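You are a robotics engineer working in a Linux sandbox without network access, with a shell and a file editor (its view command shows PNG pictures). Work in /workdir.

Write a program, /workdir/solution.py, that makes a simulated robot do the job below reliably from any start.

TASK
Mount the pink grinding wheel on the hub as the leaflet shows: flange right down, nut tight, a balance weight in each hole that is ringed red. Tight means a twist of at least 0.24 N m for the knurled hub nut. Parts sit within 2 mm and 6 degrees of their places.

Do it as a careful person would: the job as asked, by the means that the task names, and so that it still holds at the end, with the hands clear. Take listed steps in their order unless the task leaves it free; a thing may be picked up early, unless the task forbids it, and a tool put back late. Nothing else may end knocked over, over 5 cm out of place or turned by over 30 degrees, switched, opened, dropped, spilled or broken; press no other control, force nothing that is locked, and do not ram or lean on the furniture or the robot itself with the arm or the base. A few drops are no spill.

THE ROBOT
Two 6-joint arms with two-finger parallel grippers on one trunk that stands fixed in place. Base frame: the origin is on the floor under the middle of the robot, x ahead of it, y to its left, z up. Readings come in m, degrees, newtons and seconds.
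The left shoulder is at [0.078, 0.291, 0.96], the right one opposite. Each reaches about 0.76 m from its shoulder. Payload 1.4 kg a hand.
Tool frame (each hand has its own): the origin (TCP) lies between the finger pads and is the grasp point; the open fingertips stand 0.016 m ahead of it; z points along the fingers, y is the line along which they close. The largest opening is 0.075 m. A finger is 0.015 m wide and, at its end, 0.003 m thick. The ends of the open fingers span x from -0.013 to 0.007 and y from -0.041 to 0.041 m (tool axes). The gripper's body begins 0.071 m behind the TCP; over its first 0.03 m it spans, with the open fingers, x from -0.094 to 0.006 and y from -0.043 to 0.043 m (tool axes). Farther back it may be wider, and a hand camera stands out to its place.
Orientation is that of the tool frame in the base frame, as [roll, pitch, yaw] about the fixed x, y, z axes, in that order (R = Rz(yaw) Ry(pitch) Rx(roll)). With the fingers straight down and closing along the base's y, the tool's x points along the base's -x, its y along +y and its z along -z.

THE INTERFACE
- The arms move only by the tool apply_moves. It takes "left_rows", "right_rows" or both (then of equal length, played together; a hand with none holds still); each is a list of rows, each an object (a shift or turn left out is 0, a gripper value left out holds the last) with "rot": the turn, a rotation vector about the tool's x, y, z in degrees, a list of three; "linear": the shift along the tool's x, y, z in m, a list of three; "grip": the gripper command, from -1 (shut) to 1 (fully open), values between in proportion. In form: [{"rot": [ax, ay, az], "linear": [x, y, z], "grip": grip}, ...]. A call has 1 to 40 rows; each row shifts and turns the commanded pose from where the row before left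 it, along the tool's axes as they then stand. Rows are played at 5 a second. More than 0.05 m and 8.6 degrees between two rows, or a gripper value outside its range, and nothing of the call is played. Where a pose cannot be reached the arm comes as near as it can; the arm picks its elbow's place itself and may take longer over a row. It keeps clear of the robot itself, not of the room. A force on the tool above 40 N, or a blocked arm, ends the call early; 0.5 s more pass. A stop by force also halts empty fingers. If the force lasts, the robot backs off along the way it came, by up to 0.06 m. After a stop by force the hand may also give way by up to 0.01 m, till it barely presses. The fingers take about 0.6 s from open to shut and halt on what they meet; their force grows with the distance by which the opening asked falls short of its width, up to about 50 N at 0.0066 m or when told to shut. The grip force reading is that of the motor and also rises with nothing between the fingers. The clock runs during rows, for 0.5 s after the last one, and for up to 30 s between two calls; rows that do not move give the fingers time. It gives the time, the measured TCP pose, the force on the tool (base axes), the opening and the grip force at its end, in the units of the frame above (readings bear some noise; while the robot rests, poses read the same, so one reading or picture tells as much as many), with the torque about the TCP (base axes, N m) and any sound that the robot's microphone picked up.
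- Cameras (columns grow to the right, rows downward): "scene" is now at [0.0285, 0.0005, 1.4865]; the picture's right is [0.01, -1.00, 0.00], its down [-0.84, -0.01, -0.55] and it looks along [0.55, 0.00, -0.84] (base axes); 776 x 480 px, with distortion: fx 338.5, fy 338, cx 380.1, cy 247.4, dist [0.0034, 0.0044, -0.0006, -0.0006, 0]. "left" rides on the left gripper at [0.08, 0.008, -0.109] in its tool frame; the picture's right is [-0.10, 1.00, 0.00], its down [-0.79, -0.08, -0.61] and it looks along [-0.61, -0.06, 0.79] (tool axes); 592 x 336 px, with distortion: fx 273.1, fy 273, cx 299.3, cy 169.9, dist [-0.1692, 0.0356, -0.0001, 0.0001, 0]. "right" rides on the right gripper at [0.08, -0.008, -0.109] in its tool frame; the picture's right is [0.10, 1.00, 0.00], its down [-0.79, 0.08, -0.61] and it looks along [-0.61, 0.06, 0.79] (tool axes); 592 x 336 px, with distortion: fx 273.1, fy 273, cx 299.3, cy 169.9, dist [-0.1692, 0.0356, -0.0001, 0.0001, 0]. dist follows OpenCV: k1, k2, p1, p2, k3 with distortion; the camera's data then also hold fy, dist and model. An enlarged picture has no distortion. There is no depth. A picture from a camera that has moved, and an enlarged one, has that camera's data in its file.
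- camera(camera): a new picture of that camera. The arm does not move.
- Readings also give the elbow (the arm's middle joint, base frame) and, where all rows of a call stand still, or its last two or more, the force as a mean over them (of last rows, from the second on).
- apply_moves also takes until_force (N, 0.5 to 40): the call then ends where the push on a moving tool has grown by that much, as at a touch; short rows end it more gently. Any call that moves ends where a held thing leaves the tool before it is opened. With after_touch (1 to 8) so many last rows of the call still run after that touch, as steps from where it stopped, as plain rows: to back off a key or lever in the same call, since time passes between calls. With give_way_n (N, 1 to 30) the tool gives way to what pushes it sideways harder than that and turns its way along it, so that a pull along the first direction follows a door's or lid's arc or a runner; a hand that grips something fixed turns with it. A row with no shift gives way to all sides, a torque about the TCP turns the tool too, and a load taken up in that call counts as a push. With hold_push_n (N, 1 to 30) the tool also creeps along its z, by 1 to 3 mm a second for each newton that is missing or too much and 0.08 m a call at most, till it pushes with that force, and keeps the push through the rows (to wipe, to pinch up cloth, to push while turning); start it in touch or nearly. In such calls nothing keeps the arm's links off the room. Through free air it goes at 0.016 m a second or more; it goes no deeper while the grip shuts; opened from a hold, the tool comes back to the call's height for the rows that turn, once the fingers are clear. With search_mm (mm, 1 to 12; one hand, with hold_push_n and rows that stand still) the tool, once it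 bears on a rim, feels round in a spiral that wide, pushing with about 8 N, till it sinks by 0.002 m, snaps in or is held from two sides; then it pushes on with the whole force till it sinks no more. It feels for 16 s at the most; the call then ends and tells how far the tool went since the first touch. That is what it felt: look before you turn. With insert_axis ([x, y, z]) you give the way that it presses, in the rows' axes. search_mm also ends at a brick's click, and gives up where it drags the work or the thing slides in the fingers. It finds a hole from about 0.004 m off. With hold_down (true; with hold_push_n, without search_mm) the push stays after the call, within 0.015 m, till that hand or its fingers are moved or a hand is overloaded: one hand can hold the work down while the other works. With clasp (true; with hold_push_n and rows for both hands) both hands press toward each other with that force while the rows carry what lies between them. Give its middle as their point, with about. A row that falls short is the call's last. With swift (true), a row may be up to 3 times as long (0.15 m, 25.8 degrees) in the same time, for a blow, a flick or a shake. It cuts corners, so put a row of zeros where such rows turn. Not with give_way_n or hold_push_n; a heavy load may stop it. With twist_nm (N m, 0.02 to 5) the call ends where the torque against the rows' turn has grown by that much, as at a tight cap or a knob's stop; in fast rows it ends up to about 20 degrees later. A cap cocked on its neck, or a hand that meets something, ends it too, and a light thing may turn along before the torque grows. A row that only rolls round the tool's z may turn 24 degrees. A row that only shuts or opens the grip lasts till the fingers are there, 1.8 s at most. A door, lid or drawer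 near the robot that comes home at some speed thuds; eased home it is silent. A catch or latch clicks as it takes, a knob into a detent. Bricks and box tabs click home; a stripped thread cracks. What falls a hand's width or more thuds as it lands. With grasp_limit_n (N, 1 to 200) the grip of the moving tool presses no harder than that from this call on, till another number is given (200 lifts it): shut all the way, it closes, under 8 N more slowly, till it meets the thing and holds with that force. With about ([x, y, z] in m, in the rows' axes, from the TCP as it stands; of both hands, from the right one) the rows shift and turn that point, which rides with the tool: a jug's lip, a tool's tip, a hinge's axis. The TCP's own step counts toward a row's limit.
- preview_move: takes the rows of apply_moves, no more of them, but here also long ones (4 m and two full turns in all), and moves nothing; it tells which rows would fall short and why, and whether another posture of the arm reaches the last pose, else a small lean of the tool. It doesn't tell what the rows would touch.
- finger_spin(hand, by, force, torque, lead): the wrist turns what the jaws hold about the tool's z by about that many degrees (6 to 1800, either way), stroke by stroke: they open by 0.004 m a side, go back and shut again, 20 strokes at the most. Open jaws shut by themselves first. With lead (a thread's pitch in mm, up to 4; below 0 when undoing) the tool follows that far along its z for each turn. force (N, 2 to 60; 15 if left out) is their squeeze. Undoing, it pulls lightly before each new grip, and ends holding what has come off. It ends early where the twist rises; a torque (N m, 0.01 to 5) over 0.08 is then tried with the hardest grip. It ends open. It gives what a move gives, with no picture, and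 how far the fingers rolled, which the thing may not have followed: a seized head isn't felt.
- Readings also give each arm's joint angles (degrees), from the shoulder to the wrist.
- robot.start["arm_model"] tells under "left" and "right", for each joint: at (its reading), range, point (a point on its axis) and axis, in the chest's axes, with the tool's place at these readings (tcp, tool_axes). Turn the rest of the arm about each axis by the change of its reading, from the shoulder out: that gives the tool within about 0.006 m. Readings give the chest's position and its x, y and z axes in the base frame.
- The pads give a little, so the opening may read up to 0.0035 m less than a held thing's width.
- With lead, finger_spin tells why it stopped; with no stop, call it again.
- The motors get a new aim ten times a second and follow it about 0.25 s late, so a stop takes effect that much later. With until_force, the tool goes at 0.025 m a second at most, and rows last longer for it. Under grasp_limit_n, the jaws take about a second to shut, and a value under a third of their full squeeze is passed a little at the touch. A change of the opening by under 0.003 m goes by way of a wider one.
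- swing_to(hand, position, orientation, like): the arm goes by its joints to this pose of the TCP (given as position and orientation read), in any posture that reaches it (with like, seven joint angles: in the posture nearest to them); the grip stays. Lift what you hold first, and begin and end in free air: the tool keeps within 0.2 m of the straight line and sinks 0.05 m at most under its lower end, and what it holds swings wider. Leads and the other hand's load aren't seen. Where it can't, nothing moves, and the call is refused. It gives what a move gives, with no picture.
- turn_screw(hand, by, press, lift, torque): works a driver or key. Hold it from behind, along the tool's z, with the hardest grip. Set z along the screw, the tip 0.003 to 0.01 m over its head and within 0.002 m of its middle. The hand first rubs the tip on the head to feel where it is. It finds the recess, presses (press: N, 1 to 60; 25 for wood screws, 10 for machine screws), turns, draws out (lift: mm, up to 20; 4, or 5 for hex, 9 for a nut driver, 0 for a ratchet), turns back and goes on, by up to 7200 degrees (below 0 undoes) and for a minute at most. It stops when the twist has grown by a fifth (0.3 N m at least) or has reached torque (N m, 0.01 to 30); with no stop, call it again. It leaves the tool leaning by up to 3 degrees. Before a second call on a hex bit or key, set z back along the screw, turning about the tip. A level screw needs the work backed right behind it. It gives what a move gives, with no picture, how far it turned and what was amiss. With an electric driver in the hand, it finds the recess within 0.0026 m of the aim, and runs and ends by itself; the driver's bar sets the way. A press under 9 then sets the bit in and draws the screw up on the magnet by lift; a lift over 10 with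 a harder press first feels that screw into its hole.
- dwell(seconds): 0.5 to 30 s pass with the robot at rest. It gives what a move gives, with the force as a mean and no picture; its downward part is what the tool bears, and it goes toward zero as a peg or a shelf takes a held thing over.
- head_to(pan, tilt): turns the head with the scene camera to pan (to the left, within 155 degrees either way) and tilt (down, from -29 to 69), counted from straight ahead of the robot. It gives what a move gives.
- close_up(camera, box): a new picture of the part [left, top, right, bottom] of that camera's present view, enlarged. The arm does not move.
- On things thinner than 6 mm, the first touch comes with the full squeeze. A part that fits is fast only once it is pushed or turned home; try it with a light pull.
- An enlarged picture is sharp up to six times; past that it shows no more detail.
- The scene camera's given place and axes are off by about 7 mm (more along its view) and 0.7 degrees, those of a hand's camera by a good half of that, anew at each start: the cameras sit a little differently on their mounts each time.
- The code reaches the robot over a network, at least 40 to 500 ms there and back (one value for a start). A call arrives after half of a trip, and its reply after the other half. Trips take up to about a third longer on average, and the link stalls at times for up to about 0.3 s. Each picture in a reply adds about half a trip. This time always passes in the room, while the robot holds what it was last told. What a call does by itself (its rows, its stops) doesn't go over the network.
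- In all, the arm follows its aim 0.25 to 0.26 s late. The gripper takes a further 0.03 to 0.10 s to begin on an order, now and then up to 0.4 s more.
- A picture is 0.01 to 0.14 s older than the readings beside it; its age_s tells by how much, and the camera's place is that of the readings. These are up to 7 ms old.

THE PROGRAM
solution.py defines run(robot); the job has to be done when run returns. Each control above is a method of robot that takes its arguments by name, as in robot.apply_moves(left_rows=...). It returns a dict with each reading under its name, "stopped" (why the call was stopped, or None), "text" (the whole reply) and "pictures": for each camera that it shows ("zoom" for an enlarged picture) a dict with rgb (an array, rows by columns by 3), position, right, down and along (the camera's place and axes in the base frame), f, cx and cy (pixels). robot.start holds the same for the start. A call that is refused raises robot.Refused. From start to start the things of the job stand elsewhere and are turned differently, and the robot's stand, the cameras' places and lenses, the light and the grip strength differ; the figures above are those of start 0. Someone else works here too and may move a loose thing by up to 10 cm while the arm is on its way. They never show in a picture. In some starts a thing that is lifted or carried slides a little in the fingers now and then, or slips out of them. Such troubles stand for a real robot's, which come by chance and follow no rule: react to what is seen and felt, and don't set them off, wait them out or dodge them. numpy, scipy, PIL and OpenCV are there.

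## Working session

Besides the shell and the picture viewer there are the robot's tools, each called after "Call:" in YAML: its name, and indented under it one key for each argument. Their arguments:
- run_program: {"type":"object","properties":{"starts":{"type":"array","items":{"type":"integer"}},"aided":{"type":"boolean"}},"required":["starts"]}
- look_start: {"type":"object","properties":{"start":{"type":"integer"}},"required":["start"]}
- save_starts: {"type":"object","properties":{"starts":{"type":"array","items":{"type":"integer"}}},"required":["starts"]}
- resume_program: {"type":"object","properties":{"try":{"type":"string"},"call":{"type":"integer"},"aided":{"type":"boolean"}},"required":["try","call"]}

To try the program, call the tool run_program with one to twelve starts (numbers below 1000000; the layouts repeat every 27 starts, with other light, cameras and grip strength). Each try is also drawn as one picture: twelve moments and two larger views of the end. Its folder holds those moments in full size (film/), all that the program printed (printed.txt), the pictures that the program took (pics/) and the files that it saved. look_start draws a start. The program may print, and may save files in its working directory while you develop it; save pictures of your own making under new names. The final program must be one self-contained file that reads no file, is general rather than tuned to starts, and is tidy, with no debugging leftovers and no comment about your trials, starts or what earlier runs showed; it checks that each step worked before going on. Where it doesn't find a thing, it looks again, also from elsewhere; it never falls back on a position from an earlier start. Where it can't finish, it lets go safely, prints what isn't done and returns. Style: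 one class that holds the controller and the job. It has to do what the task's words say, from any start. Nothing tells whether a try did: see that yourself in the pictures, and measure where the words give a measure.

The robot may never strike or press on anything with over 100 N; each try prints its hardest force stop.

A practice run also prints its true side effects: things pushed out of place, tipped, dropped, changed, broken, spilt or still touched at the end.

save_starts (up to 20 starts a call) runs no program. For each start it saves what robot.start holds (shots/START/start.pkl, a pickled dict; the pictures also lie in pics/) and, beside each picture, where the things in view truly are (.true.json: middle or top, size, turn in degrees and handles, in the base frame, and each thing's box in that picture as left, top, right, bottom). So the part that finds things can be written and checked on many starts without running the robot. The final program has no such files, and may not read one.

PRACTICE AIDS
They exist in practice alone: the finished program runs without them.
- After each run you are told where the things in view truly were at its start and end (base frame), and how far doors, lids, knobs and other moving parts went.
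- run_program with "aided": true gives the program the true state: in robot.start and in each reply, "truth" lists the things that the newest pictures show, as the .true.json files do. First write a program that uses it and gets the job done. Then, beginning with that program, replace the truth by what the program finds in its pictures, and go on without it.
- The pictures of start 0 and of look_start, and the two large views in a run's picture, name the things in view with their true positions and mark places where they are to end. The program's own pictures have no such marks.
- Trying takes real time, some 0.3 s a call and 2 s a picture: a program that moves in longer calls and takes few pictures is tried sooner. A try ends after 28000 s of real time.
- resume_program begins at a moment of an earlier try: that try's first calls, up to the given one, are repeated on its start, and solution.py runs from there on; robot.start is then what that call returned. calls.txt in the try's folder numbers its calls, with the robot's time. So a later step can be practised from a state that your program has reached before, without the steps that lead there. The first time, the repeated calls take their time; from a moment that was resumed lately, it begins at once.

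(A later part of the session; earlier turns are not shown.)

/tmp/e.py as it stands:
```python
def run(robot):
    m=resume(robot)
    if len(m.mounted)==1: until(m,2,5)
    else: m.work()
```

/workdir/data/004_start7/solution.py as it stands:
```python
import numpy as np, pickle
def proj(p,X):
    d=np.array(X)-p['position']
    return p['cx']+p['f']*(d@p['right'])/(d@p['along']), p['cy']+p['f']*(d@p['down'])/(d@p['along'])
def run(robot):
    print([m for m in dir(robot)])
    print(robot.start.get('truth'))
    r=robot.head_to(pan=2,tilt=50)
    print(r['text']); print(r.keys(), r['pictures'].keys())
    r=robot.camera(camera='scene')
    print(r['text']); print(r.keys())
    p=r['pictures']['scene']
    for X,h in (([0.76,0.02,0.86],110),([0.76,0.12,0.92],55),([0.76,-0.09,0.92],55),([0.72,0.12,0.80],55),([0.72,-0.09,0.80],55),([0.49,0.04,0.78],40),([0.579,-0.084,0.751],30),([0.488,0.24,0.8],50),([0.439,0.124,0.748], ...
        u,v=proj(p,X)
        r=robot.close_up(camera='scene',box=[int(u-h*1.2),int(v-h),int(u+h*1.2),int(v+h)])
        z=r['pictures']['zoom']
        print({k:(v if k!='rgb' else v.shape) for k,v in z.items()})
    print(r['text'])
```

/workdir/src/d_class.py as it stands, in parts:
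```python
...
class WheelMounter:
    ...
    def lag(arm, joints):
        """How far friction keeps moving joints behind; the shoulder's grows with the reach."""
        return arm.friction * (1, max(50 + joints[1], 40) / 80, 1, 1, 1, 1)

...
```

Call:
run_program:
  starts: [90,91,92,93,94,95,96,97,98,99,100,101]

```text
start 90: the program ran to its end; ended at 910 s after 634 calls; force stops 0; side effects: none; picture: runs/065_start90/film.png
truly, at the start (base frame, m): pink grinding wheel middle [0.529, 0.245, 0.814], turned -116.0 degrees; wheel flange middle [0.596, -0.147, 0.751], turned 77.0 degrees; balance weight middle [0.36, -0.128, 0.751], turned 48.0 degrees; balance weight middle [0.382, -0.191, 0.751], turned -119.0 degrees; knurled hub nut middle [0.454, -0.071, 0.748], turned -172.0 degrees; small beech block middle [0.442, -0.16, 0.751], turned -90.0 degrees; wheel cradle middle [0.529, 0.245, 0.762], turned -116.0 degrees
truly, at the end (base frame, m): pink grinding wheel middle [0.502, 0.05, 0.81], turned -145.0 degrees; wheel flange middle [0.502, 0.05, 0.829], turned -91.0 degrees; balance weight middle [0.502, 0.081, 0.832], turned 23.0 degrees; balance weight middle [0.524, 0.028, 0.832], turned -75.0 degrees; knurled hub nut middle [0.502, 0.05, 0.848], turned 167.0 degrees
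While mounting the flange: the flange is not where it was.
Done: wheel, flange, nut and both weights are mounted.

start 91: the program ran to its end; ended at 913 s after 617 calls; force stops 0; side effects: none; picture: runs/065_start91/film.png
truly, at the start (base frame, m): pink grinding wheel middle [0.549, 0.112, 0.814], turned -50.0 degrees; wheel flange middle [0.56, -0.177, 0.751], turned 122.0 degrees; balance weight middle [0.451, -0.181, 0.751], turned -179.0 degrees; balance weight middle [0.504, -0.302, 0.751], turned -17.0 degrees; knurled hub nut middle [0.352, -0.051, 0.748], turned 42.0 degrees; small beech block middle [0.442, -0.26, 0.751], turned -90.0 degrees; wheel cradle middle [0.549, 0.112, 0.762], turned -50.0 degrees
truly, at the end (base frame, m): pink grinding wheel middle [0.502, -0.05, 0.81], turned -60.0 degrees; wheel flange middle [0.502, -0.05, 0.829], turned -91.0 degrees; balance weight middle [0.502, -0.019, 0.832], turned 168.0 degrees; balance weight middle [0.523, -0.072, 0.832], turned 64.0 degrees; knurled hub nut middle [0.502, -0.05, 0.848], turned 5.0 degrees
Done: wheel, flange, nut and both weights are mounted.

start 92: the program ran to its end; ended at 930 s after 512 calls; force stops 0; side effects: none; picture: runs/065_start92/film.png
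truly, at the start (base frame, m): pink grinding wheel middle [0.539, 0.359, 0.814], turned -54.0 degrees; wheel flange middle [0.559, 0.076, 0.751], turned -132.0 degrees; balance weight middle [0.311, -0.031, 0.751], turned 158.0 degrees; balance weight middle [0.323, -0.108, 0.751], turned 103.0 degrees; knurled hub nut middle [0.388, 0.025, 0.748], turned -146.0 degrees; small beech block middle [0.392, -0.06, 0.751], turned -90.0 degrees; wheel cradle middle [0.539, 0.359, 0.762], turned -54.0 degrees
truly, at the end (base frame, m): pink grinding wheel middle [0.452, 0.15, 0.81], turned -40.0 degrees; wheel flange middle [0.452, 0.15, 0.829], turned -90.0 degrees; balance weight middle [0.474, 0.129, 0.832], turned 137.0 degrees; balance weight middle [0.452, 0.181, 0.832], turned 74.0 degrees; knurled hub nut middle [0.452, 0.15, 0.848], turned -131.0 degrees
Done: wheel, flange, nut and both weights are mounted.

start 93: the program ran to its end; ended at 774 s after 520 calls; force stops 0; side effects: none; picture: runs/065_start93/film.png
truly, at the start (base frame, m): pink grinding wheel middle [0.561, 0.197, 0.814], turned -106.0 degrees; wheel flange middle [0.542, -0.151, 0.751], turned 163.0 degrees; balance weight middle [0.336, -0.059, 0.751], turned 176.0 degrees; balance weight middle [0.42, -0.224, 0.751], turned 115.0 degrees; knurled hub nut middle [0.329, -0.037, 0.748], turned -75.0 degrees; small beech block middle [0.442, -0.16, 0.751], turned -90.0 degrees; wheel cradle middle [0.561, 0.197, 0.762], turned -106.0 degrees
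truly, at the end (base frame, m): pink grinding wheel middle [0.502, 0.05, 0.81], turned -149.0 degrees; wheel flange middle [0.502, 0.05, 0.829], turned -90.0 degrees; balance weight middle [0.502, 0.081, 0.832], turned 145.0 degrees; balance weight middle [0.524, 0.029, 0.832], turned 116.0 degrees; knurled hub nut middle [0.502, 0.05, 0.848], turned -98.0 degrees
Done: wheel, flange, nut and both weights are mounted.

start 94: the program ran to its end; ended at 714 s after 499 calls; force stops 0; side effects: none; picture: runs/065_start94/film.png
truly, at the start (base frame, m): pink grinding wheel middle [0.416, 0.332, 0.814], turned -117.0 degrees; wheel flange middle [0.554, -0.006, 0.751], turned -45.0 degrees; balance weight middle [0.299, 0.0, 0.751], turned 98.0 degrees; balance weight middle [0.327, -0.109, 0.751], turned -15.0 degrees; knurled hub nut middle [0.302, 0.065, 0.748], turned -109.0 degrees; wheel cradle middle [0.416, 0.332, 0.762], turned -117.0 degrees; small beech block middle [0.392, -0.06, 0.751], turned -90.0 degrees
truly, at the end (base frame, m): pink grinding wheel middle [0.452, 0.15, 0.81], turned 122.0 degrees; wheel flange middle [0.452, 0.15, 0.829], turned -90.0 degrees; balance weight middle [0.474, 0.128, 0.832], turned 135.0 degrees; balance weight middle [0.452, 0.18, 0.832], turned -45.0 degrees; knurled hub nut middle [0.452, 0.15, 0.848], turned -124.0 degrees; wheel cradle middle [0.416, 0.332, 0.762], turned -117.0 degrees
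While mounting the flange: the flange slipped out of the fingers.
While mounting the nut: the nut is not where it was.
Done: wheel, flange, nut and both weights are mounted.

start 95: the program ran to its end; ended at 794 s after 509 calls; force stops 0; side effects: none; picture: runs/065_start95/film.png
truly, at the start (base frame, m): pink grinding wheel middle [0.381, 0.17, 0.814], turned -108.0 degrees; wheel flange middle [0.627, -0.083, 0.751], turned -137.0 degrees; balance weight middle [0.367, -0.113, 0.751], turned -31.0 degrees; balance weight middle [0.373, -0.233, 0.751], turned -139.0 degrees; knurled hub nut middle [0.411, -0.061, 0.748], turned -4.0 degrees; small beech block middle [0.442, -0.21, 0.751], turned -90.0 degrees; wheel cradle middle [0.381, 0.17, 0.762], turned -108.0 degrees
truly, at the end (base frame, m): pink grinding wheel middle [0.502, 0.0, 0.81], turned -94.0 degrees; wheel flange middle [0.502, 0.0, 0.829], turned -90.0 degrees; balance weight middle [0.502, 0.03, 0.832], turned -62.0 degrees; balance weight middle [0.523, -0.022, 0.832], turned -27.0 degrees; knurled hub nut middle [0.502, 0.0, 0.848], turned -5.0 degrees
While mounting the flange: the flange is not where it was.
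Done: wheel, flange, nut and both weights are mounted.

start 96: the program ran to its end; ended at 756 s after 449 calls; force stops 0; side effects: none; picture: runs/065_start96/film.png
truly, at the start (base frame, m): pink grinding wheel middle [0.391, 0.361, 0.814], turned -50.0 degrees; wheel flange middle [0.575, 0.124, 0.751], turned -65.0 degrees; balance weight middle [0.36, 0.053, 0.751], turned -95.0 degrees; balance weight middle [0.45, -0.079, 0.751], turned -148.0 degrees; knurled hub nut middle [0.359, 0.102, 0.748], turned -161.0 degrees; small beech block middle [0.392, -0.06, 0.751], turned -90.0 degrees; wheel cradle middle [0.391, 0.361, 0.762], turned -50.0 degrees
truly, at the end (base frame, m): pink grinding wheel middle [0.452, 0.15, 0.81], turned -67.0 degrees; wheel flange middle [0.452, 0.15, 0.829], turned -90.0 degrees; balance weight middle [0.474, 0.128, 0.832], turned -132.0 degrees; balance weight middle [0.452, 0.18, 0.832], turned -21.0 degrees; knurled hub nut middle [0.452, 0.15, 0.848], turned 176.0 degrees; wheel cradle middle [0.391, 0.361, 0.762], turned -50.0 degrees
While mounting the second weight: the second weight is not where it was.
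Done: wheel, flange, nut and both weights are mounted.

start 97: the program ran to its end; ended at 876 s after 567 calls; force stops 0; side effects: none; picture: runs/065_start97/film.png
truly, at the start (base frame, m): pink grinding wheel middle [0.409, 0.233, 0.814], turned -56.0 degrees; wheel flange middle [0.56, -0.164, 0.751], turned -30.0 degrees; balance weight middle [0.386, -0.127, 0.751], turned -74.0 degrees; balance weight middle [0.417, -0.224, 0.751], turned 64.0 degrees; knurled hub nut middle [0.39, -0.004, 0.748], turned 168.0 degrees; small beech block middle [0.442, -0.16, 0.751], turned -90.0 degrees; wheel cradle middle [0.409, 0.233, 0.762], turned -56.0 degrees
truly, at the end (base frame, m): pink grinding wheel middle [0.502, 0.05, 0.81], turned -69.0 degrees; wheel flange middle [0.502, 0.05, 0.829], turned -90.0 degrees; balance weight middle [0.502, 0.081, 0.832], turned -118.0 degrees; balance weight middle [0.524, 0.028, 0.832], turned 78.0 degrees; knurled hub nut middle [0.502, 0.05, 0.848], turned 101.0 degrees
While mounting the flange: the flange slipped out of the fingers.
Done: wheel, flange, nut and both weights are mounted.

start 98: the program ran to its end; ended at 905 s after 628 calls; force stops 0; side effects: none; picture: runs/065_start98/film.png
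truly, at the start (base frame, m): pink grinding wheel middle [0.568, 0.292, 0.814], turned -99.0 degrees; wheel flange middle [0.611, 0.071, 0.751], turned 52.0 degrees; balance weight middle [0.36, -0.04, 0.751], turned 88.0 degrees; balance weight middle [0.392, -0.061, 0.751], turned -75.0 degrees; knurled hub nut middle [0.501, -0.038, 0.748], turned -153.0 degrees; small beech block middle [0.442, -0.06, 0.751], turned -90.0 degrees; wheel cradle middle [0.568, 0.292, 0.762], turned -99.0 degrees
truly, at the end (base frame, m): pink grinding wheel middle [0.502, 0.15, 0.81], turned -88.0 degrees; wheel flange middle [0.502, 0.15, 0.829], turned -89.0 degrees; balance weight middle [0.524, 0.128, 0.832], turned 118.0 degrees; balance weight middle [0.502, 0.18, 0.832], turned -134.0 degrees; knurled hub nut middle [0.502, 0.15, 0.848], turned -129.0 degrees
While mounting the flange: the flange is not where it was.
While mounting the nut: the nut slipped out of the fingers.
While mounting the nut: the nut slipped out of the fingers.
Done: wheel, flange, nut and both weights are mounted.

start 99: the program ran to its end; ended at 749 s after 535 calls; force stops 0; side effects: none; picture: runs/065_start99/film.png
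truly, at the start (base frame, m): pink grinding wheel middle [0.524, 0.221, 0.814], turned -59.0 degrees; wheel flange middle [0.61, -0.131, 0.751], turned -90.0 degrees; balance weight middle [0.421, -0.092, 0.751], turned -9.0 degrees; balance weight middle [0.398, -0.206, 0.751], turned -166.0 degrees; knurled hub nut middle [0.401, -0.013, 0.748], turned 166.0 degrees; wheel cradle middle [0.524, 0.221, 0.762], turned -59.0 degrees; small beech block middle [0.442, -0.16, 0.751], turned -90.0 degrees
truly, at the end (base frame, m): pink grinding wheel middle [0.502, 0.05, 0.81], turned -58.0 degrees; wheel flange middle [0.502, 0.05, 0.829], turned -90.0 degrees; balance weight middle [0.502, 0.081, 0.832], turned -32.0 degrees; balance weight middle [0.524, 0.028, 0.832], turned -118.0 degrees; knurled hub nut middle [0.502, 0.05, 0.848], turned -171.0 degrees
Done: wheel, flange, nut and both weights are mounted.

start 100: the program ran to its end; ended at 758 s after 493 calls; force stops 0; side effects: none; picture: runs/065_start100/film.png
truly, at the start (base frame, m): pink grinding wheel middle [0.52, 0.285, 0.814], turned -95.0 degrees; wheel flange middle [0.539, 0.006, 0.751], turned -152.0 degrees; balance weight middle [0.32, -0.058, 0.751], turned 33.0 degrees; balance weight middle [0.44, -0.074, 0.751], turned 21.0 degrees; knurled hub nut middle [0.291, 0.145, 0.748], turned 133.0 degrees; wheel cradle middle [0.52, 0.285, 0.762], turned -95.0 degrees; small beech block middle [0.392, -0.06, 0.751], turned -90.0 degrees
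truly, at the end (base frame, m): pink grinding wheel middle [0.452, 0.15, 0.81], turned -70.0 degrees; wheel flange middle [0.452, 0.15, 0.829], turned -90.0 degrees; balance weight middle [0.474, 0.129, 0.832], turned 69.0 degrees; balance weight middle [0.452, 0.181, 0.832], turned -39.0 degrees; knurled hub nut middle [0.452, 0.15, 0.848], turned 114.0 degrees
Done: wheel, flange, nut and both weights are mounted.

start 101: the program ran to its end; ended at 834 s after 520 calls; force stops 0; side effects: none; picture: runs/065_start101/film.png
truly, at the start (base frame, m): pink grinding wheel middle [0.405, 0.193, 0.814], turned -98.0 degrees; wheel flange middle [0.537, -0.095, 0.751], turned 130.0 degrees; balance weight middle [0.442, -0.084, 0.751], turned 130.0 degrees; balance weight middle [0.343, -0.153, 0.751], turned 61.0 degrees; knurled hub nut middle [0.37, 0.028, 0.748], turned 177.0 degrees; wheel cradle middle [0.405, 0.193, 0.762], turned -98.0 degrees; small beech block middle [0.442, -0.16, 0.751], turned -90.0 degrees
truly, at the end (base frame, m): pink grinding wheel middle [0.502, 0.05, 0.81], turned -79.0 degrees; wheel flange middle [0.502, 0.05, 0.829], turned -89.0 degrees; balance weight middle [0.501, 0.081, 0.832], turned 107.0 degrees; balance weight middle [0.524, 0.029, 0.832], turned 68.0 degrees; knurled hub nut middle [0.502, 0.05, 0.848], turned 110.0 degrees
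Done: wheel, flange, nut and both weights are mounted.
```

```bash
cd /workdir; python3 tools/sm.py 065 | sed 's/<fl [^>]*> <\(nu\|fi\|se\)/<\1/g' | cut -c1-170
```

```text
== 065_start90 <wh .21 0.1 -23.7> 
  #34 wh r90 c2.7: s6 | s11 d s7 d W R <wh .81 0.2 6.4> s1 s7 W <wh .81 -0.0 0.3> 
  #127 fl r30 c12.1: s1 s1 |DOWN W W R <fl .27 -0.4 -8.1> 
  #156 fl l20 c1.1: 
  #159 !! the flange is not where it was <fl .26 -0.5 -8.1> 
  #170 fl l20 c1.2: s1 s3 | s8 d s38 d W R <fl .69 0.0 0.8> 
  #260 nu l25 c3.8: s1 s9 | s14 d W R <nu .74 -0.1 9.9> 
  #319 screw: s2 23x ..0.18 0.31 0.39 0.47 0.5 <nu .76 -0.0 0.7> 
  #509 fi l25 c2.0: s1 s7 | s26 d W R <fi .72 0.4 0.5> 
  #577 se r45 c9.3: s3 s7 | s14 d W R <se .78 -0.0 0.9>
== 065_start91 <wh .16 -4.4 -16.8> 
  #34 wh l90 c2.5: s2 | s11 d s11 d W W R <wh .84 -0.0 0.4> 
  #107 fl r5 c8.2: s1 s40 | s14 d s14 d W R <fl .84 0.3 0.5> 
  #217 nu r25 c1.3: s3 s1 | s20 d W R <nu .78 0.2 9.9> 
  #276 screw: s5 24x ..None None None None 0.75 <nu .85 0.1 0.8> 
  #509 fi l40 c3.6: s3 s5 | s11 d W R <fi .70 0.4 0.2> 
  #562 se r45 c8.9: s1 s7 | s14 d W R <se .74 0.2 0.2>
== 065_start92 <wh .25 0.8 -22.5> 
  #35 wh l90 c8.5: s1 | s11 d s11 d W R <wh .85 -0.0 0.3> 
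  #103 fl l25 c2.9: s1 s13 | s38 d s11 d W W R <fl .74 0.3 0.7> 
  #209 nu l20 c6.8: s3 s3 | s8 d W R <nu .82 -0.2 10.1> 
  #258 screw: s8 43x ..0.12 None 0.37 0.47 0.65 <nu .79 -0.1 0.9> 
  #412 fi l25 c1.9: s1 s3 | s17 d R <fi .65 0.5 1.0> 
  #464 se l0 c3.4: s1 s3 | s11 d W R <se .74 0.2 0.6>
== 065_start93 <wh .17 -4.0 -18.2> 
  #39 wh r90 c13.0: s2 | s11 d s27 d W R <wh .84 0.1 6.4> s1 s5 W <wh .86 0.1 0.7> 
  #146 fl r30 c2.5: s1 s1 | s11 d s8 d W W R <fl .80 0.2 0.7> 
  #210 nu l25 c1.2: s1 s3 | s8 d W R <nu .84 -0.0 10.2> 
  #257 screw: s20 20x ..None 0.16 0.27 0.38 0.49 <nu .86 -0.1 0.9> 
  #423 fi l25 c2.1: s1 s3 | s8 d R <fi .76 0.5 0.8> 
  #466 se r45 c9.4: s1 s3 | s17 d W R <se .78 0.1 0.8>
== 065_start94 <wh .23 0.6 -23.3> 
  #34 wh l90 c4.3: s2 | s11 d s19 d W R <wh .85 0.2 6.5> s1 s5 W <wh .88 -0.0 0.6> 
  #133 fl l35 c1.9: s1 s1 | (#144 'heard: thud', 'stopped in row 10 (left hand): the held thing left the t) 
  #145 !! the flange slipped out of the fingers <fl .29 0.2 -7.9> 
  #158 fl l35 c1.8: s3 s3 | s11 d s8 d W R <fl .80 -0.3 0.8> 
  #223 nu l20 c0.8: 
  #226 !! the nut is not where it was <nu .27 -4.5 -8.3> 
  #237 nu l20 c0.9: s1 s3 | s11 d R <nu .80 0.1 10.1> 
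  #284 screw: s5 13x ..0.1 None 0.29 0.5 0.59 <nu .78 0.0 0.9> 
  #398 fi l5 c4.0: s1 s3 | s11 d W R <fi .75 -0.1 1.2> 
  #447 se l25 c2.3: s3 s5 | s14 d R <se .66 0.1 0.7>
== 065_start95 <wh .11 -5.9 -15.9> 
  #35 wh l90 c3.2: s1 | s7 d s7 d W R <wh .83 0.1 0.0> 
  #95 fl r35 c2.0: 
  #98 !! the flange is not where it was <fl .30 0.1 -8.2> 
  #109 fl r45 c14.3: s1 s5 |DOWN W W R <fl .29 0.2 -8.1> 
  #142 fl l25 c1.3: s1 s3 | s8 d s8 d W W R <fl .74 0.0 0.9> 
  #205 nu r25 c1.2: s1 s1 | s14 d W R <nu .71 0.1 10.0> 
  #256 screw: s5 19x ..0.15 0.16 None 0.37 0.67 <nu .74 0.1 0.8> 
  #403 fi l25 c2.1: s1 s3 | s14 d R <fi .71 -0.0 1.3> 
  #452 se r45 c9.1: s3 s7 | s14 d W R <se .77 -0.0 0.3>
== 065_start96 <wh .19 0.4 -25.0> 
  #35 wh l90 c11.8: | s15 d s23 d W R <wh .84 0.1 0.5> 
  #118 fl l20 c3.0: s3 s3 | s5 d s5 d W W R <fl .74 -0.4 1.0> 
  #177 nu l20 c1.0: s1 s3 | s5 d W R <nu .76 -0.0 10.0> 
  #221 screw: s5 12x ..0.11 0.12 None 0.47 0.72 <nu .75 0.0 0.9> 
  #322 fi l0 c3.1: s3 s7 | s17 d W R <fi .73 -0.3 1.2> 
  #383 se l25 c2.1: 
  #386 !! the second weight is not where it was <se .26 -1.2 -2.7> 
  #395 se l50 c20.5: s1 s15 | s8 d R <se .79 -0.1 0.7>
== 065_start97 <wh .15 -2.4 -25.5> 
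  #35 wh l90 c2.3: s1 s1 | s7 d s15 d W R <wh .84 0.1 0.0> 
  #104 fl r35 c2.3: s1 s9 (#122 'stopped in row 11 (right hand): the held thing left the tool; the comma) 
  #123 !! the flange slipped out of the fingers <fl .28 0.0 -8.2> 
  #136 fl r35 c2.3: s3 s5 | s11 d W s14 d W W R <fl .74 -0.1 1.0> 
  #215 nu l20 c6.2: s1 s5 | s8 d R <nu .76 0.0 10.1> 
  #261 screw: s5 38x ..None 0.22 0.4 0.45 0.56 <nu .83 -0.0 0.8> 
  #461 fi l25 c2.3: s3 s5 | s8 d W R <fi .70 0.2 0.5> 
  #511 se r45 c9.2: s3 s9 | s11 d W R <se .76 0.2 0.3>
== 065_start98 <wh .16 -3.6 -17.6> 
  #35 wh l90 c10.7: s3 | s11 d s15 d W R <wh .85 0.0 0.7> 
  #109 fl l45 c16.4: 
  #112 !! the flange is not where it was <fl .25 0.4 -7.9> 
  #123 fl l40 c13.4: s1 s11 |DOWN W W R <fl .24 0.4 -7.9> 
  #162 fl l20 c1.2: s1 s9 | s5 d s20 d W R <fl .75 -0.2 0.9> 
  #237 nu l25 c1.3: s3 s3 (#251 'stopped in row 10 (left hand): the held thing left the tool; the comman) 
  #252 !! the nut slipped out of the fingers <nu .36 -0.3 -5.9> 
  #265 nu l25 c1.2: s3 s9 (#285 'stopped in row 10 (left hand): the held thing left the tool; the comman) 
  #286 !! the nut slipped out of the fingers <nu .35 -0.3 -5.9> 
  #299 nu l25 c1.2: s1 s9 | s11 d W R <nu .82 0.0 10.0> 
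  #355 screw: s11 42x ..0.12 0.1 None 0.44 0.94 <nu .86 0.0 1.0> 
  #499 fi l10 c8.3: s3 s1 | s35 d R <fi .79 -0.2 0.7> 
  #569 se l25 c2.2: s1 s5 | s23 d R <se .74 -0.1 0.8>
== 065_start99 <wh .22 -2.8 -18.5> 
  #35 wh l90 c2.9: s1 | s7 d s15 d W R <wh .81 0.1 6.2> s1 s5 W <wh .82 0.2 0.5> 
  #125 fl r35 c2.0: s5 s5 | s11 d s17 d W R <fl .75 0.1 1.2> 
  #203 nu l20 c0.8: s3 s3 | s8 d R <nu .87 0.1 10.0> 
  #249 screw: s8 36x ..0.13 0.09 0.09 None 0.51 <nu .84 0.0 0.8> 
  #420 fi l25 c2.3: s1 s5 | s23 d R <fi .77 0.5 0.6> 
  #480 se r45 c8.8: s3 s5 | s14 d W R <se .79 -0.0 0.4>
== 065_start100 <wh .13 -1.4 -26.4> 
  #35 wh l90 c11.8: s2 | s19 d s19 d W R <wh .89 0.1 0.1> 
  #120 fl l25 c1.8: s1 s5 | s14 d s38 d W W R <fl .72 -0.0 1.2> 
  #221 nu l20 c2.9: s1 s7 | s8 d R <nu .74 0.1 9.9> 
  #269 screw: s5 14x ..None 0.33 0.44 0.43 0.61 <nu .74 0.0 0.7> 
  #375 fi l5 c3.3: s1 s5 | s26 d W R <fi .70 0.3 0.8> 
  #441 se l25 c2.3: s3 s5 | s14 d R <se .58 0.5 0.7>
== 065_start101 <wh .23 0.8 -24.0> 
  #35 wh l90 c2.6: s1 | s11 d s11 d W R <wh .84 0.1 0.2> 
  #103 fl r20 c11.2: s1 s3 |DOWN W W R <fl .29 0.7 -8.2> 
  #134 fl l20 c0.9: s1 s3 | s8 d W s8 d W R <fl .77 -0.0 0.7> 
  #197 nu l25 c3.6: s1 s5 | s5 d R <nu .80 -0.1 9.9> 
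  #240 screw: s2 22x ..0.18 0.3 0.37 0.49 0.62 <nu .81 -0.0 0.8> 
  #411 fi r45 c9.4: s1 s9 | s26 d W R <fi .77 0.2 0.8> 
  #481 se l25 c2.2: s1 s3 | s5 d R <se .73 0.5 0.2>
```

```bash
cd /workdir && grep -l -i crack runs/*/log.txt; grep -ho "heard: [a-z ,]*" runs/*/log.txt | sort | uniq -c; cat > /tmp/t1.py <<'EOF'
import glob,json,numpy as np
np.set_printoptions(precision=2,suppress=True,linewidth=200)
for d in sorted(glob.glob('/workdir/runs/06[25]_start*')+glob.glob('/workdir/runs/054_start*')):
    P=[json.loads(l) for l in open(d+'/plays.jsonl')];T=[p for p in P if p['who']=='twist_to']
    if not T: continue
    full=[p['M'][2] for p in T if len(p['cmds'])>8 and not p['stopped']]
    # first steps of stepwise strokes
    first=[p['M'][2] for a,p in zip(P,P[1:]) if p['who']=='twist_to' and a['who']!='twist_to' and len(p['cmds'])<=8]
    p=T[-1];lag=np.array(p['after'])-np.array(p['cmds'][-1])
    print(d[-11:],p['arm'][0],'idle %.2f'%np.median(full),'first',np.array(first)[-5:],'last %.2f net %.2f'%(p['M'][2],p['M'][2]-np.median(full)),'j6net %.2f'%((lag[5]-p['lag'][5])/5.7),'F',np.round(p['F']),'stops',sum(p['stopped'] for p in T),len(full))
EOF
python3 /tmp/t1.py | sed 's/  */ /g'
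```

```text
      1 heard: thud
054_start66 l idle 0.09 first [0.46] last 0.94 net 0.85 j6net -1.06 F [ 4. -5. 1.] stops 1 15
054_start67 l idle 0.11 first [0.51] last 0.51 net 0.40 j6net -0.78 F [-7. 1. 2.] stops 1 9
054_start68 l idle 0.11 first [0. 0.8] last 0.80 net 0.69 j6net -0.93 F [ 8. -10. 1.] stops 2 16
054_start70 l idle 0.10 first [0.13] last 0.55 net 0.45 j6net -0.75 F [ 8. -7. 0.] stops 1 15
054_start71 l idle 0.09 first [0.08 0.21] last 0.55 net 0.46 j6net -0.93 F [-5. 0. 3.] stops 2 8
054_start72 l idle 0.09 first [0.11 0.14 0.09 0.33] last 0.51 net 0.42 j6net -0.83 F [ 8. -7. 2.] stops 4 11
054_start73 l idle 0.08 first [0.11 0.48] last 0.48 net 0.40 j6net -0.67 F [-10. 0. -1.] stops 2 8
054_start74 l idle 0.09 first [0.27] last 0.53 net 0.44 j6net -0.76 F [ 8. -8. -0.] stops 1 15
054_start75 l idle 0.10 first [0.44] last 0.56 net 0.47 j6net -0.84 F [ 3. -2. 3.] stops 1 10
054_start76 l idle 0.10 first [0.52] last 0.52 net 0.42 j6net -0.75 F [-9. 2. 1.] stops 1 9
054_start82 l idle 0.09 first [0.75] last 0.75 net 0.66 j6net -0.90 F [ 9. -6. 2.] stops 1 15
062_start77 l idle 0.10 first [0.11 0.27] last 0.52 net 0.42 j6net -0.81 F [-6. 2. -1.] stops 2 8
062_start78 l idle 0.10 first [0.09 0.47] last 0.55 net 0.45 j6net -0.72 F [ 8. -8. 1.] stops 2 15
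062_start79 l idle 0.11 first [0.25] last 0.52 net 0.42 j6net -0.70 F [ 8. -6. 2.] stops 1 14
062_start80 l idle 0.11 first [0.17] last 0.58 net 0.47 j6net -0.79 F [ 6. -6. 1.] stops 1 15
062_start81 l idle 0.12 first [0.11 0.59] last 0.59 net 0.47 j6net -0.73 F [ 9. -9. 2.] stops 2 13
062_start83 l idle 0.10 first [0.46] last 1.02 net 0.92 j6net -1.04 F [ 9. -8. 4.] stops 1 16
062_start84 l idle 0.10 first [0.05 0.21] last 0.50 net 0.40 j6net -0.77 F [-8. 2. 0.] stops 2 7
062_start85 l idle 0.09 first [0.12] last 0.48 net 0.39 j6net -0.74 F [ 8. -5. 1.] stops 1 14
062_start86 l idle 0.10 first [0.48] last 0.67 net 0.57 j6net -0.94 F [ 8. -8. 1.] stops 1 14
062_start87 l idle 0.13 first [0.26] last 0.57 net 0.44 j6net -0.73 F [-10. 3. -0.] stops 1 15
062_start88 l idle 0.12 first [0.12 0.16 0.11 0.14 0.51] last 0.51 net 0.39 j6net -0.80 F [ 9. -5. 1.] stops 8 7
65_start100 l idle 0.08 first [0.33] last 0.61 net 0.53 j6net -0.93 F [-6. 2. -0.] stops 1 9
65_start101 l idle 0.11 first [0.18] last 0.62 net 0.52 j6net -0.81 F [ 7. -8. 0.] stops 1 16
065_start90 l idle 0.09 first [0.09] last 0.50 net 0.41 j6net -0.72 F [ 6. -6. 0.] stops 1 14
065_start91 r idle 0.12 first [0.2 0.2 0.13 0.14 0.75] last 0.75 net 0.63 j6net -0.95 F [11. 4. -0.] stops 7 16
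065_start92 l idle 0.10 first [0.12 0.37] last 0.65 net 0.55 j6net -0.94 F [ 6. -4. -0.] stops 2 8
065_start93 l idle 0.09 first [0.16] last 0.49 net 0.40 j6net -0.73 F [ 7. -7. 2.] stops 1 15
065_start94 l idle 0.11 first [0.29] last 0.59 net 0.48 j6net -0.85 F [-9. 2. -1.] stops 1 9
065_start95 r idle 0.12 first [0.37] last 0.67 net 0.55 j6net -0.84 F [10. 3. 0.] stops 1 16
065_start96 l idle 0.11 first [0.47] last 0.72 net 0.61 j6net -0.98 F [-9. 2. 0.] stops 1 9
065_start97 l idle 0.10 first [0.12 0.22] last 0.56 net 0.47 j6net -0.72 F [ 8. -8. 1.] stops 2 14
065_start98 l idle 0.10 first [0.14 0.44] last 0.94 net 0.84 j6net -1.23 F [-7. 1. 1.] stops 2 8
065_start99 l idle 0.11 first [0.08 0.51] last 0.51 net 0.40 j6net -0.74 F [ 9. -7. 2.] stops 2 13
```

```bash
cd /workdir; ls; cat tools/build.sh; wc -l src/*; grep -n "log(" src/*
```

```text
backup
data
pics
runs
shots
solution.py
src
start0
tools
#!/bin/bash
# build.sh            -> final solution.py
# build.sh dev [e.py] -> with logging hooks (and an experiment's run())
cd /workdir
if [ "$1" = dev ]; then cat src/*.py tools/dev.py $2 > solution.py; else cat src/*.py > solution.py; fi
python3 -c "import ast;ast.parse(open('solution.py').read())"
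python3 tools/smoke.py && echo smoke ok
  137 src/a_geom.py
  219 src/b_vision.py
  123 src/c_arm.py
  364 src/d_class.py
  257 src/e_look.py
   85 src/f_plan.py
  224 src/g_handle.py
   70 src/h_nut.py
   71 src/i_job.py
 1550 total
src/b_vision.py:178:    values = np.log(smooth + 10) @ np.float32(mix)
src/e_look.py:187:        log('INSPECT',name,'q %.2f aside %.1f height %.1f tilt %.1f yaw %.1f'%(matched,aside,height,tilt(pose),heading(inv(seat)@pose)))
src/e_look.py:202:        log('REDS',reds)
src/i_job.py:23:        log('PLAN',name,'%.1f'%cost,arm.name,'lean %.0f'%(180-tilt(grasp)),self.joints_for(arm,self.poses[name]@grasp).round(),self.joints_for(arm,end@grasp).round(),end[:3,3]*1000)
src/i_job.py:61:                log('PROBLEM',problem)
```

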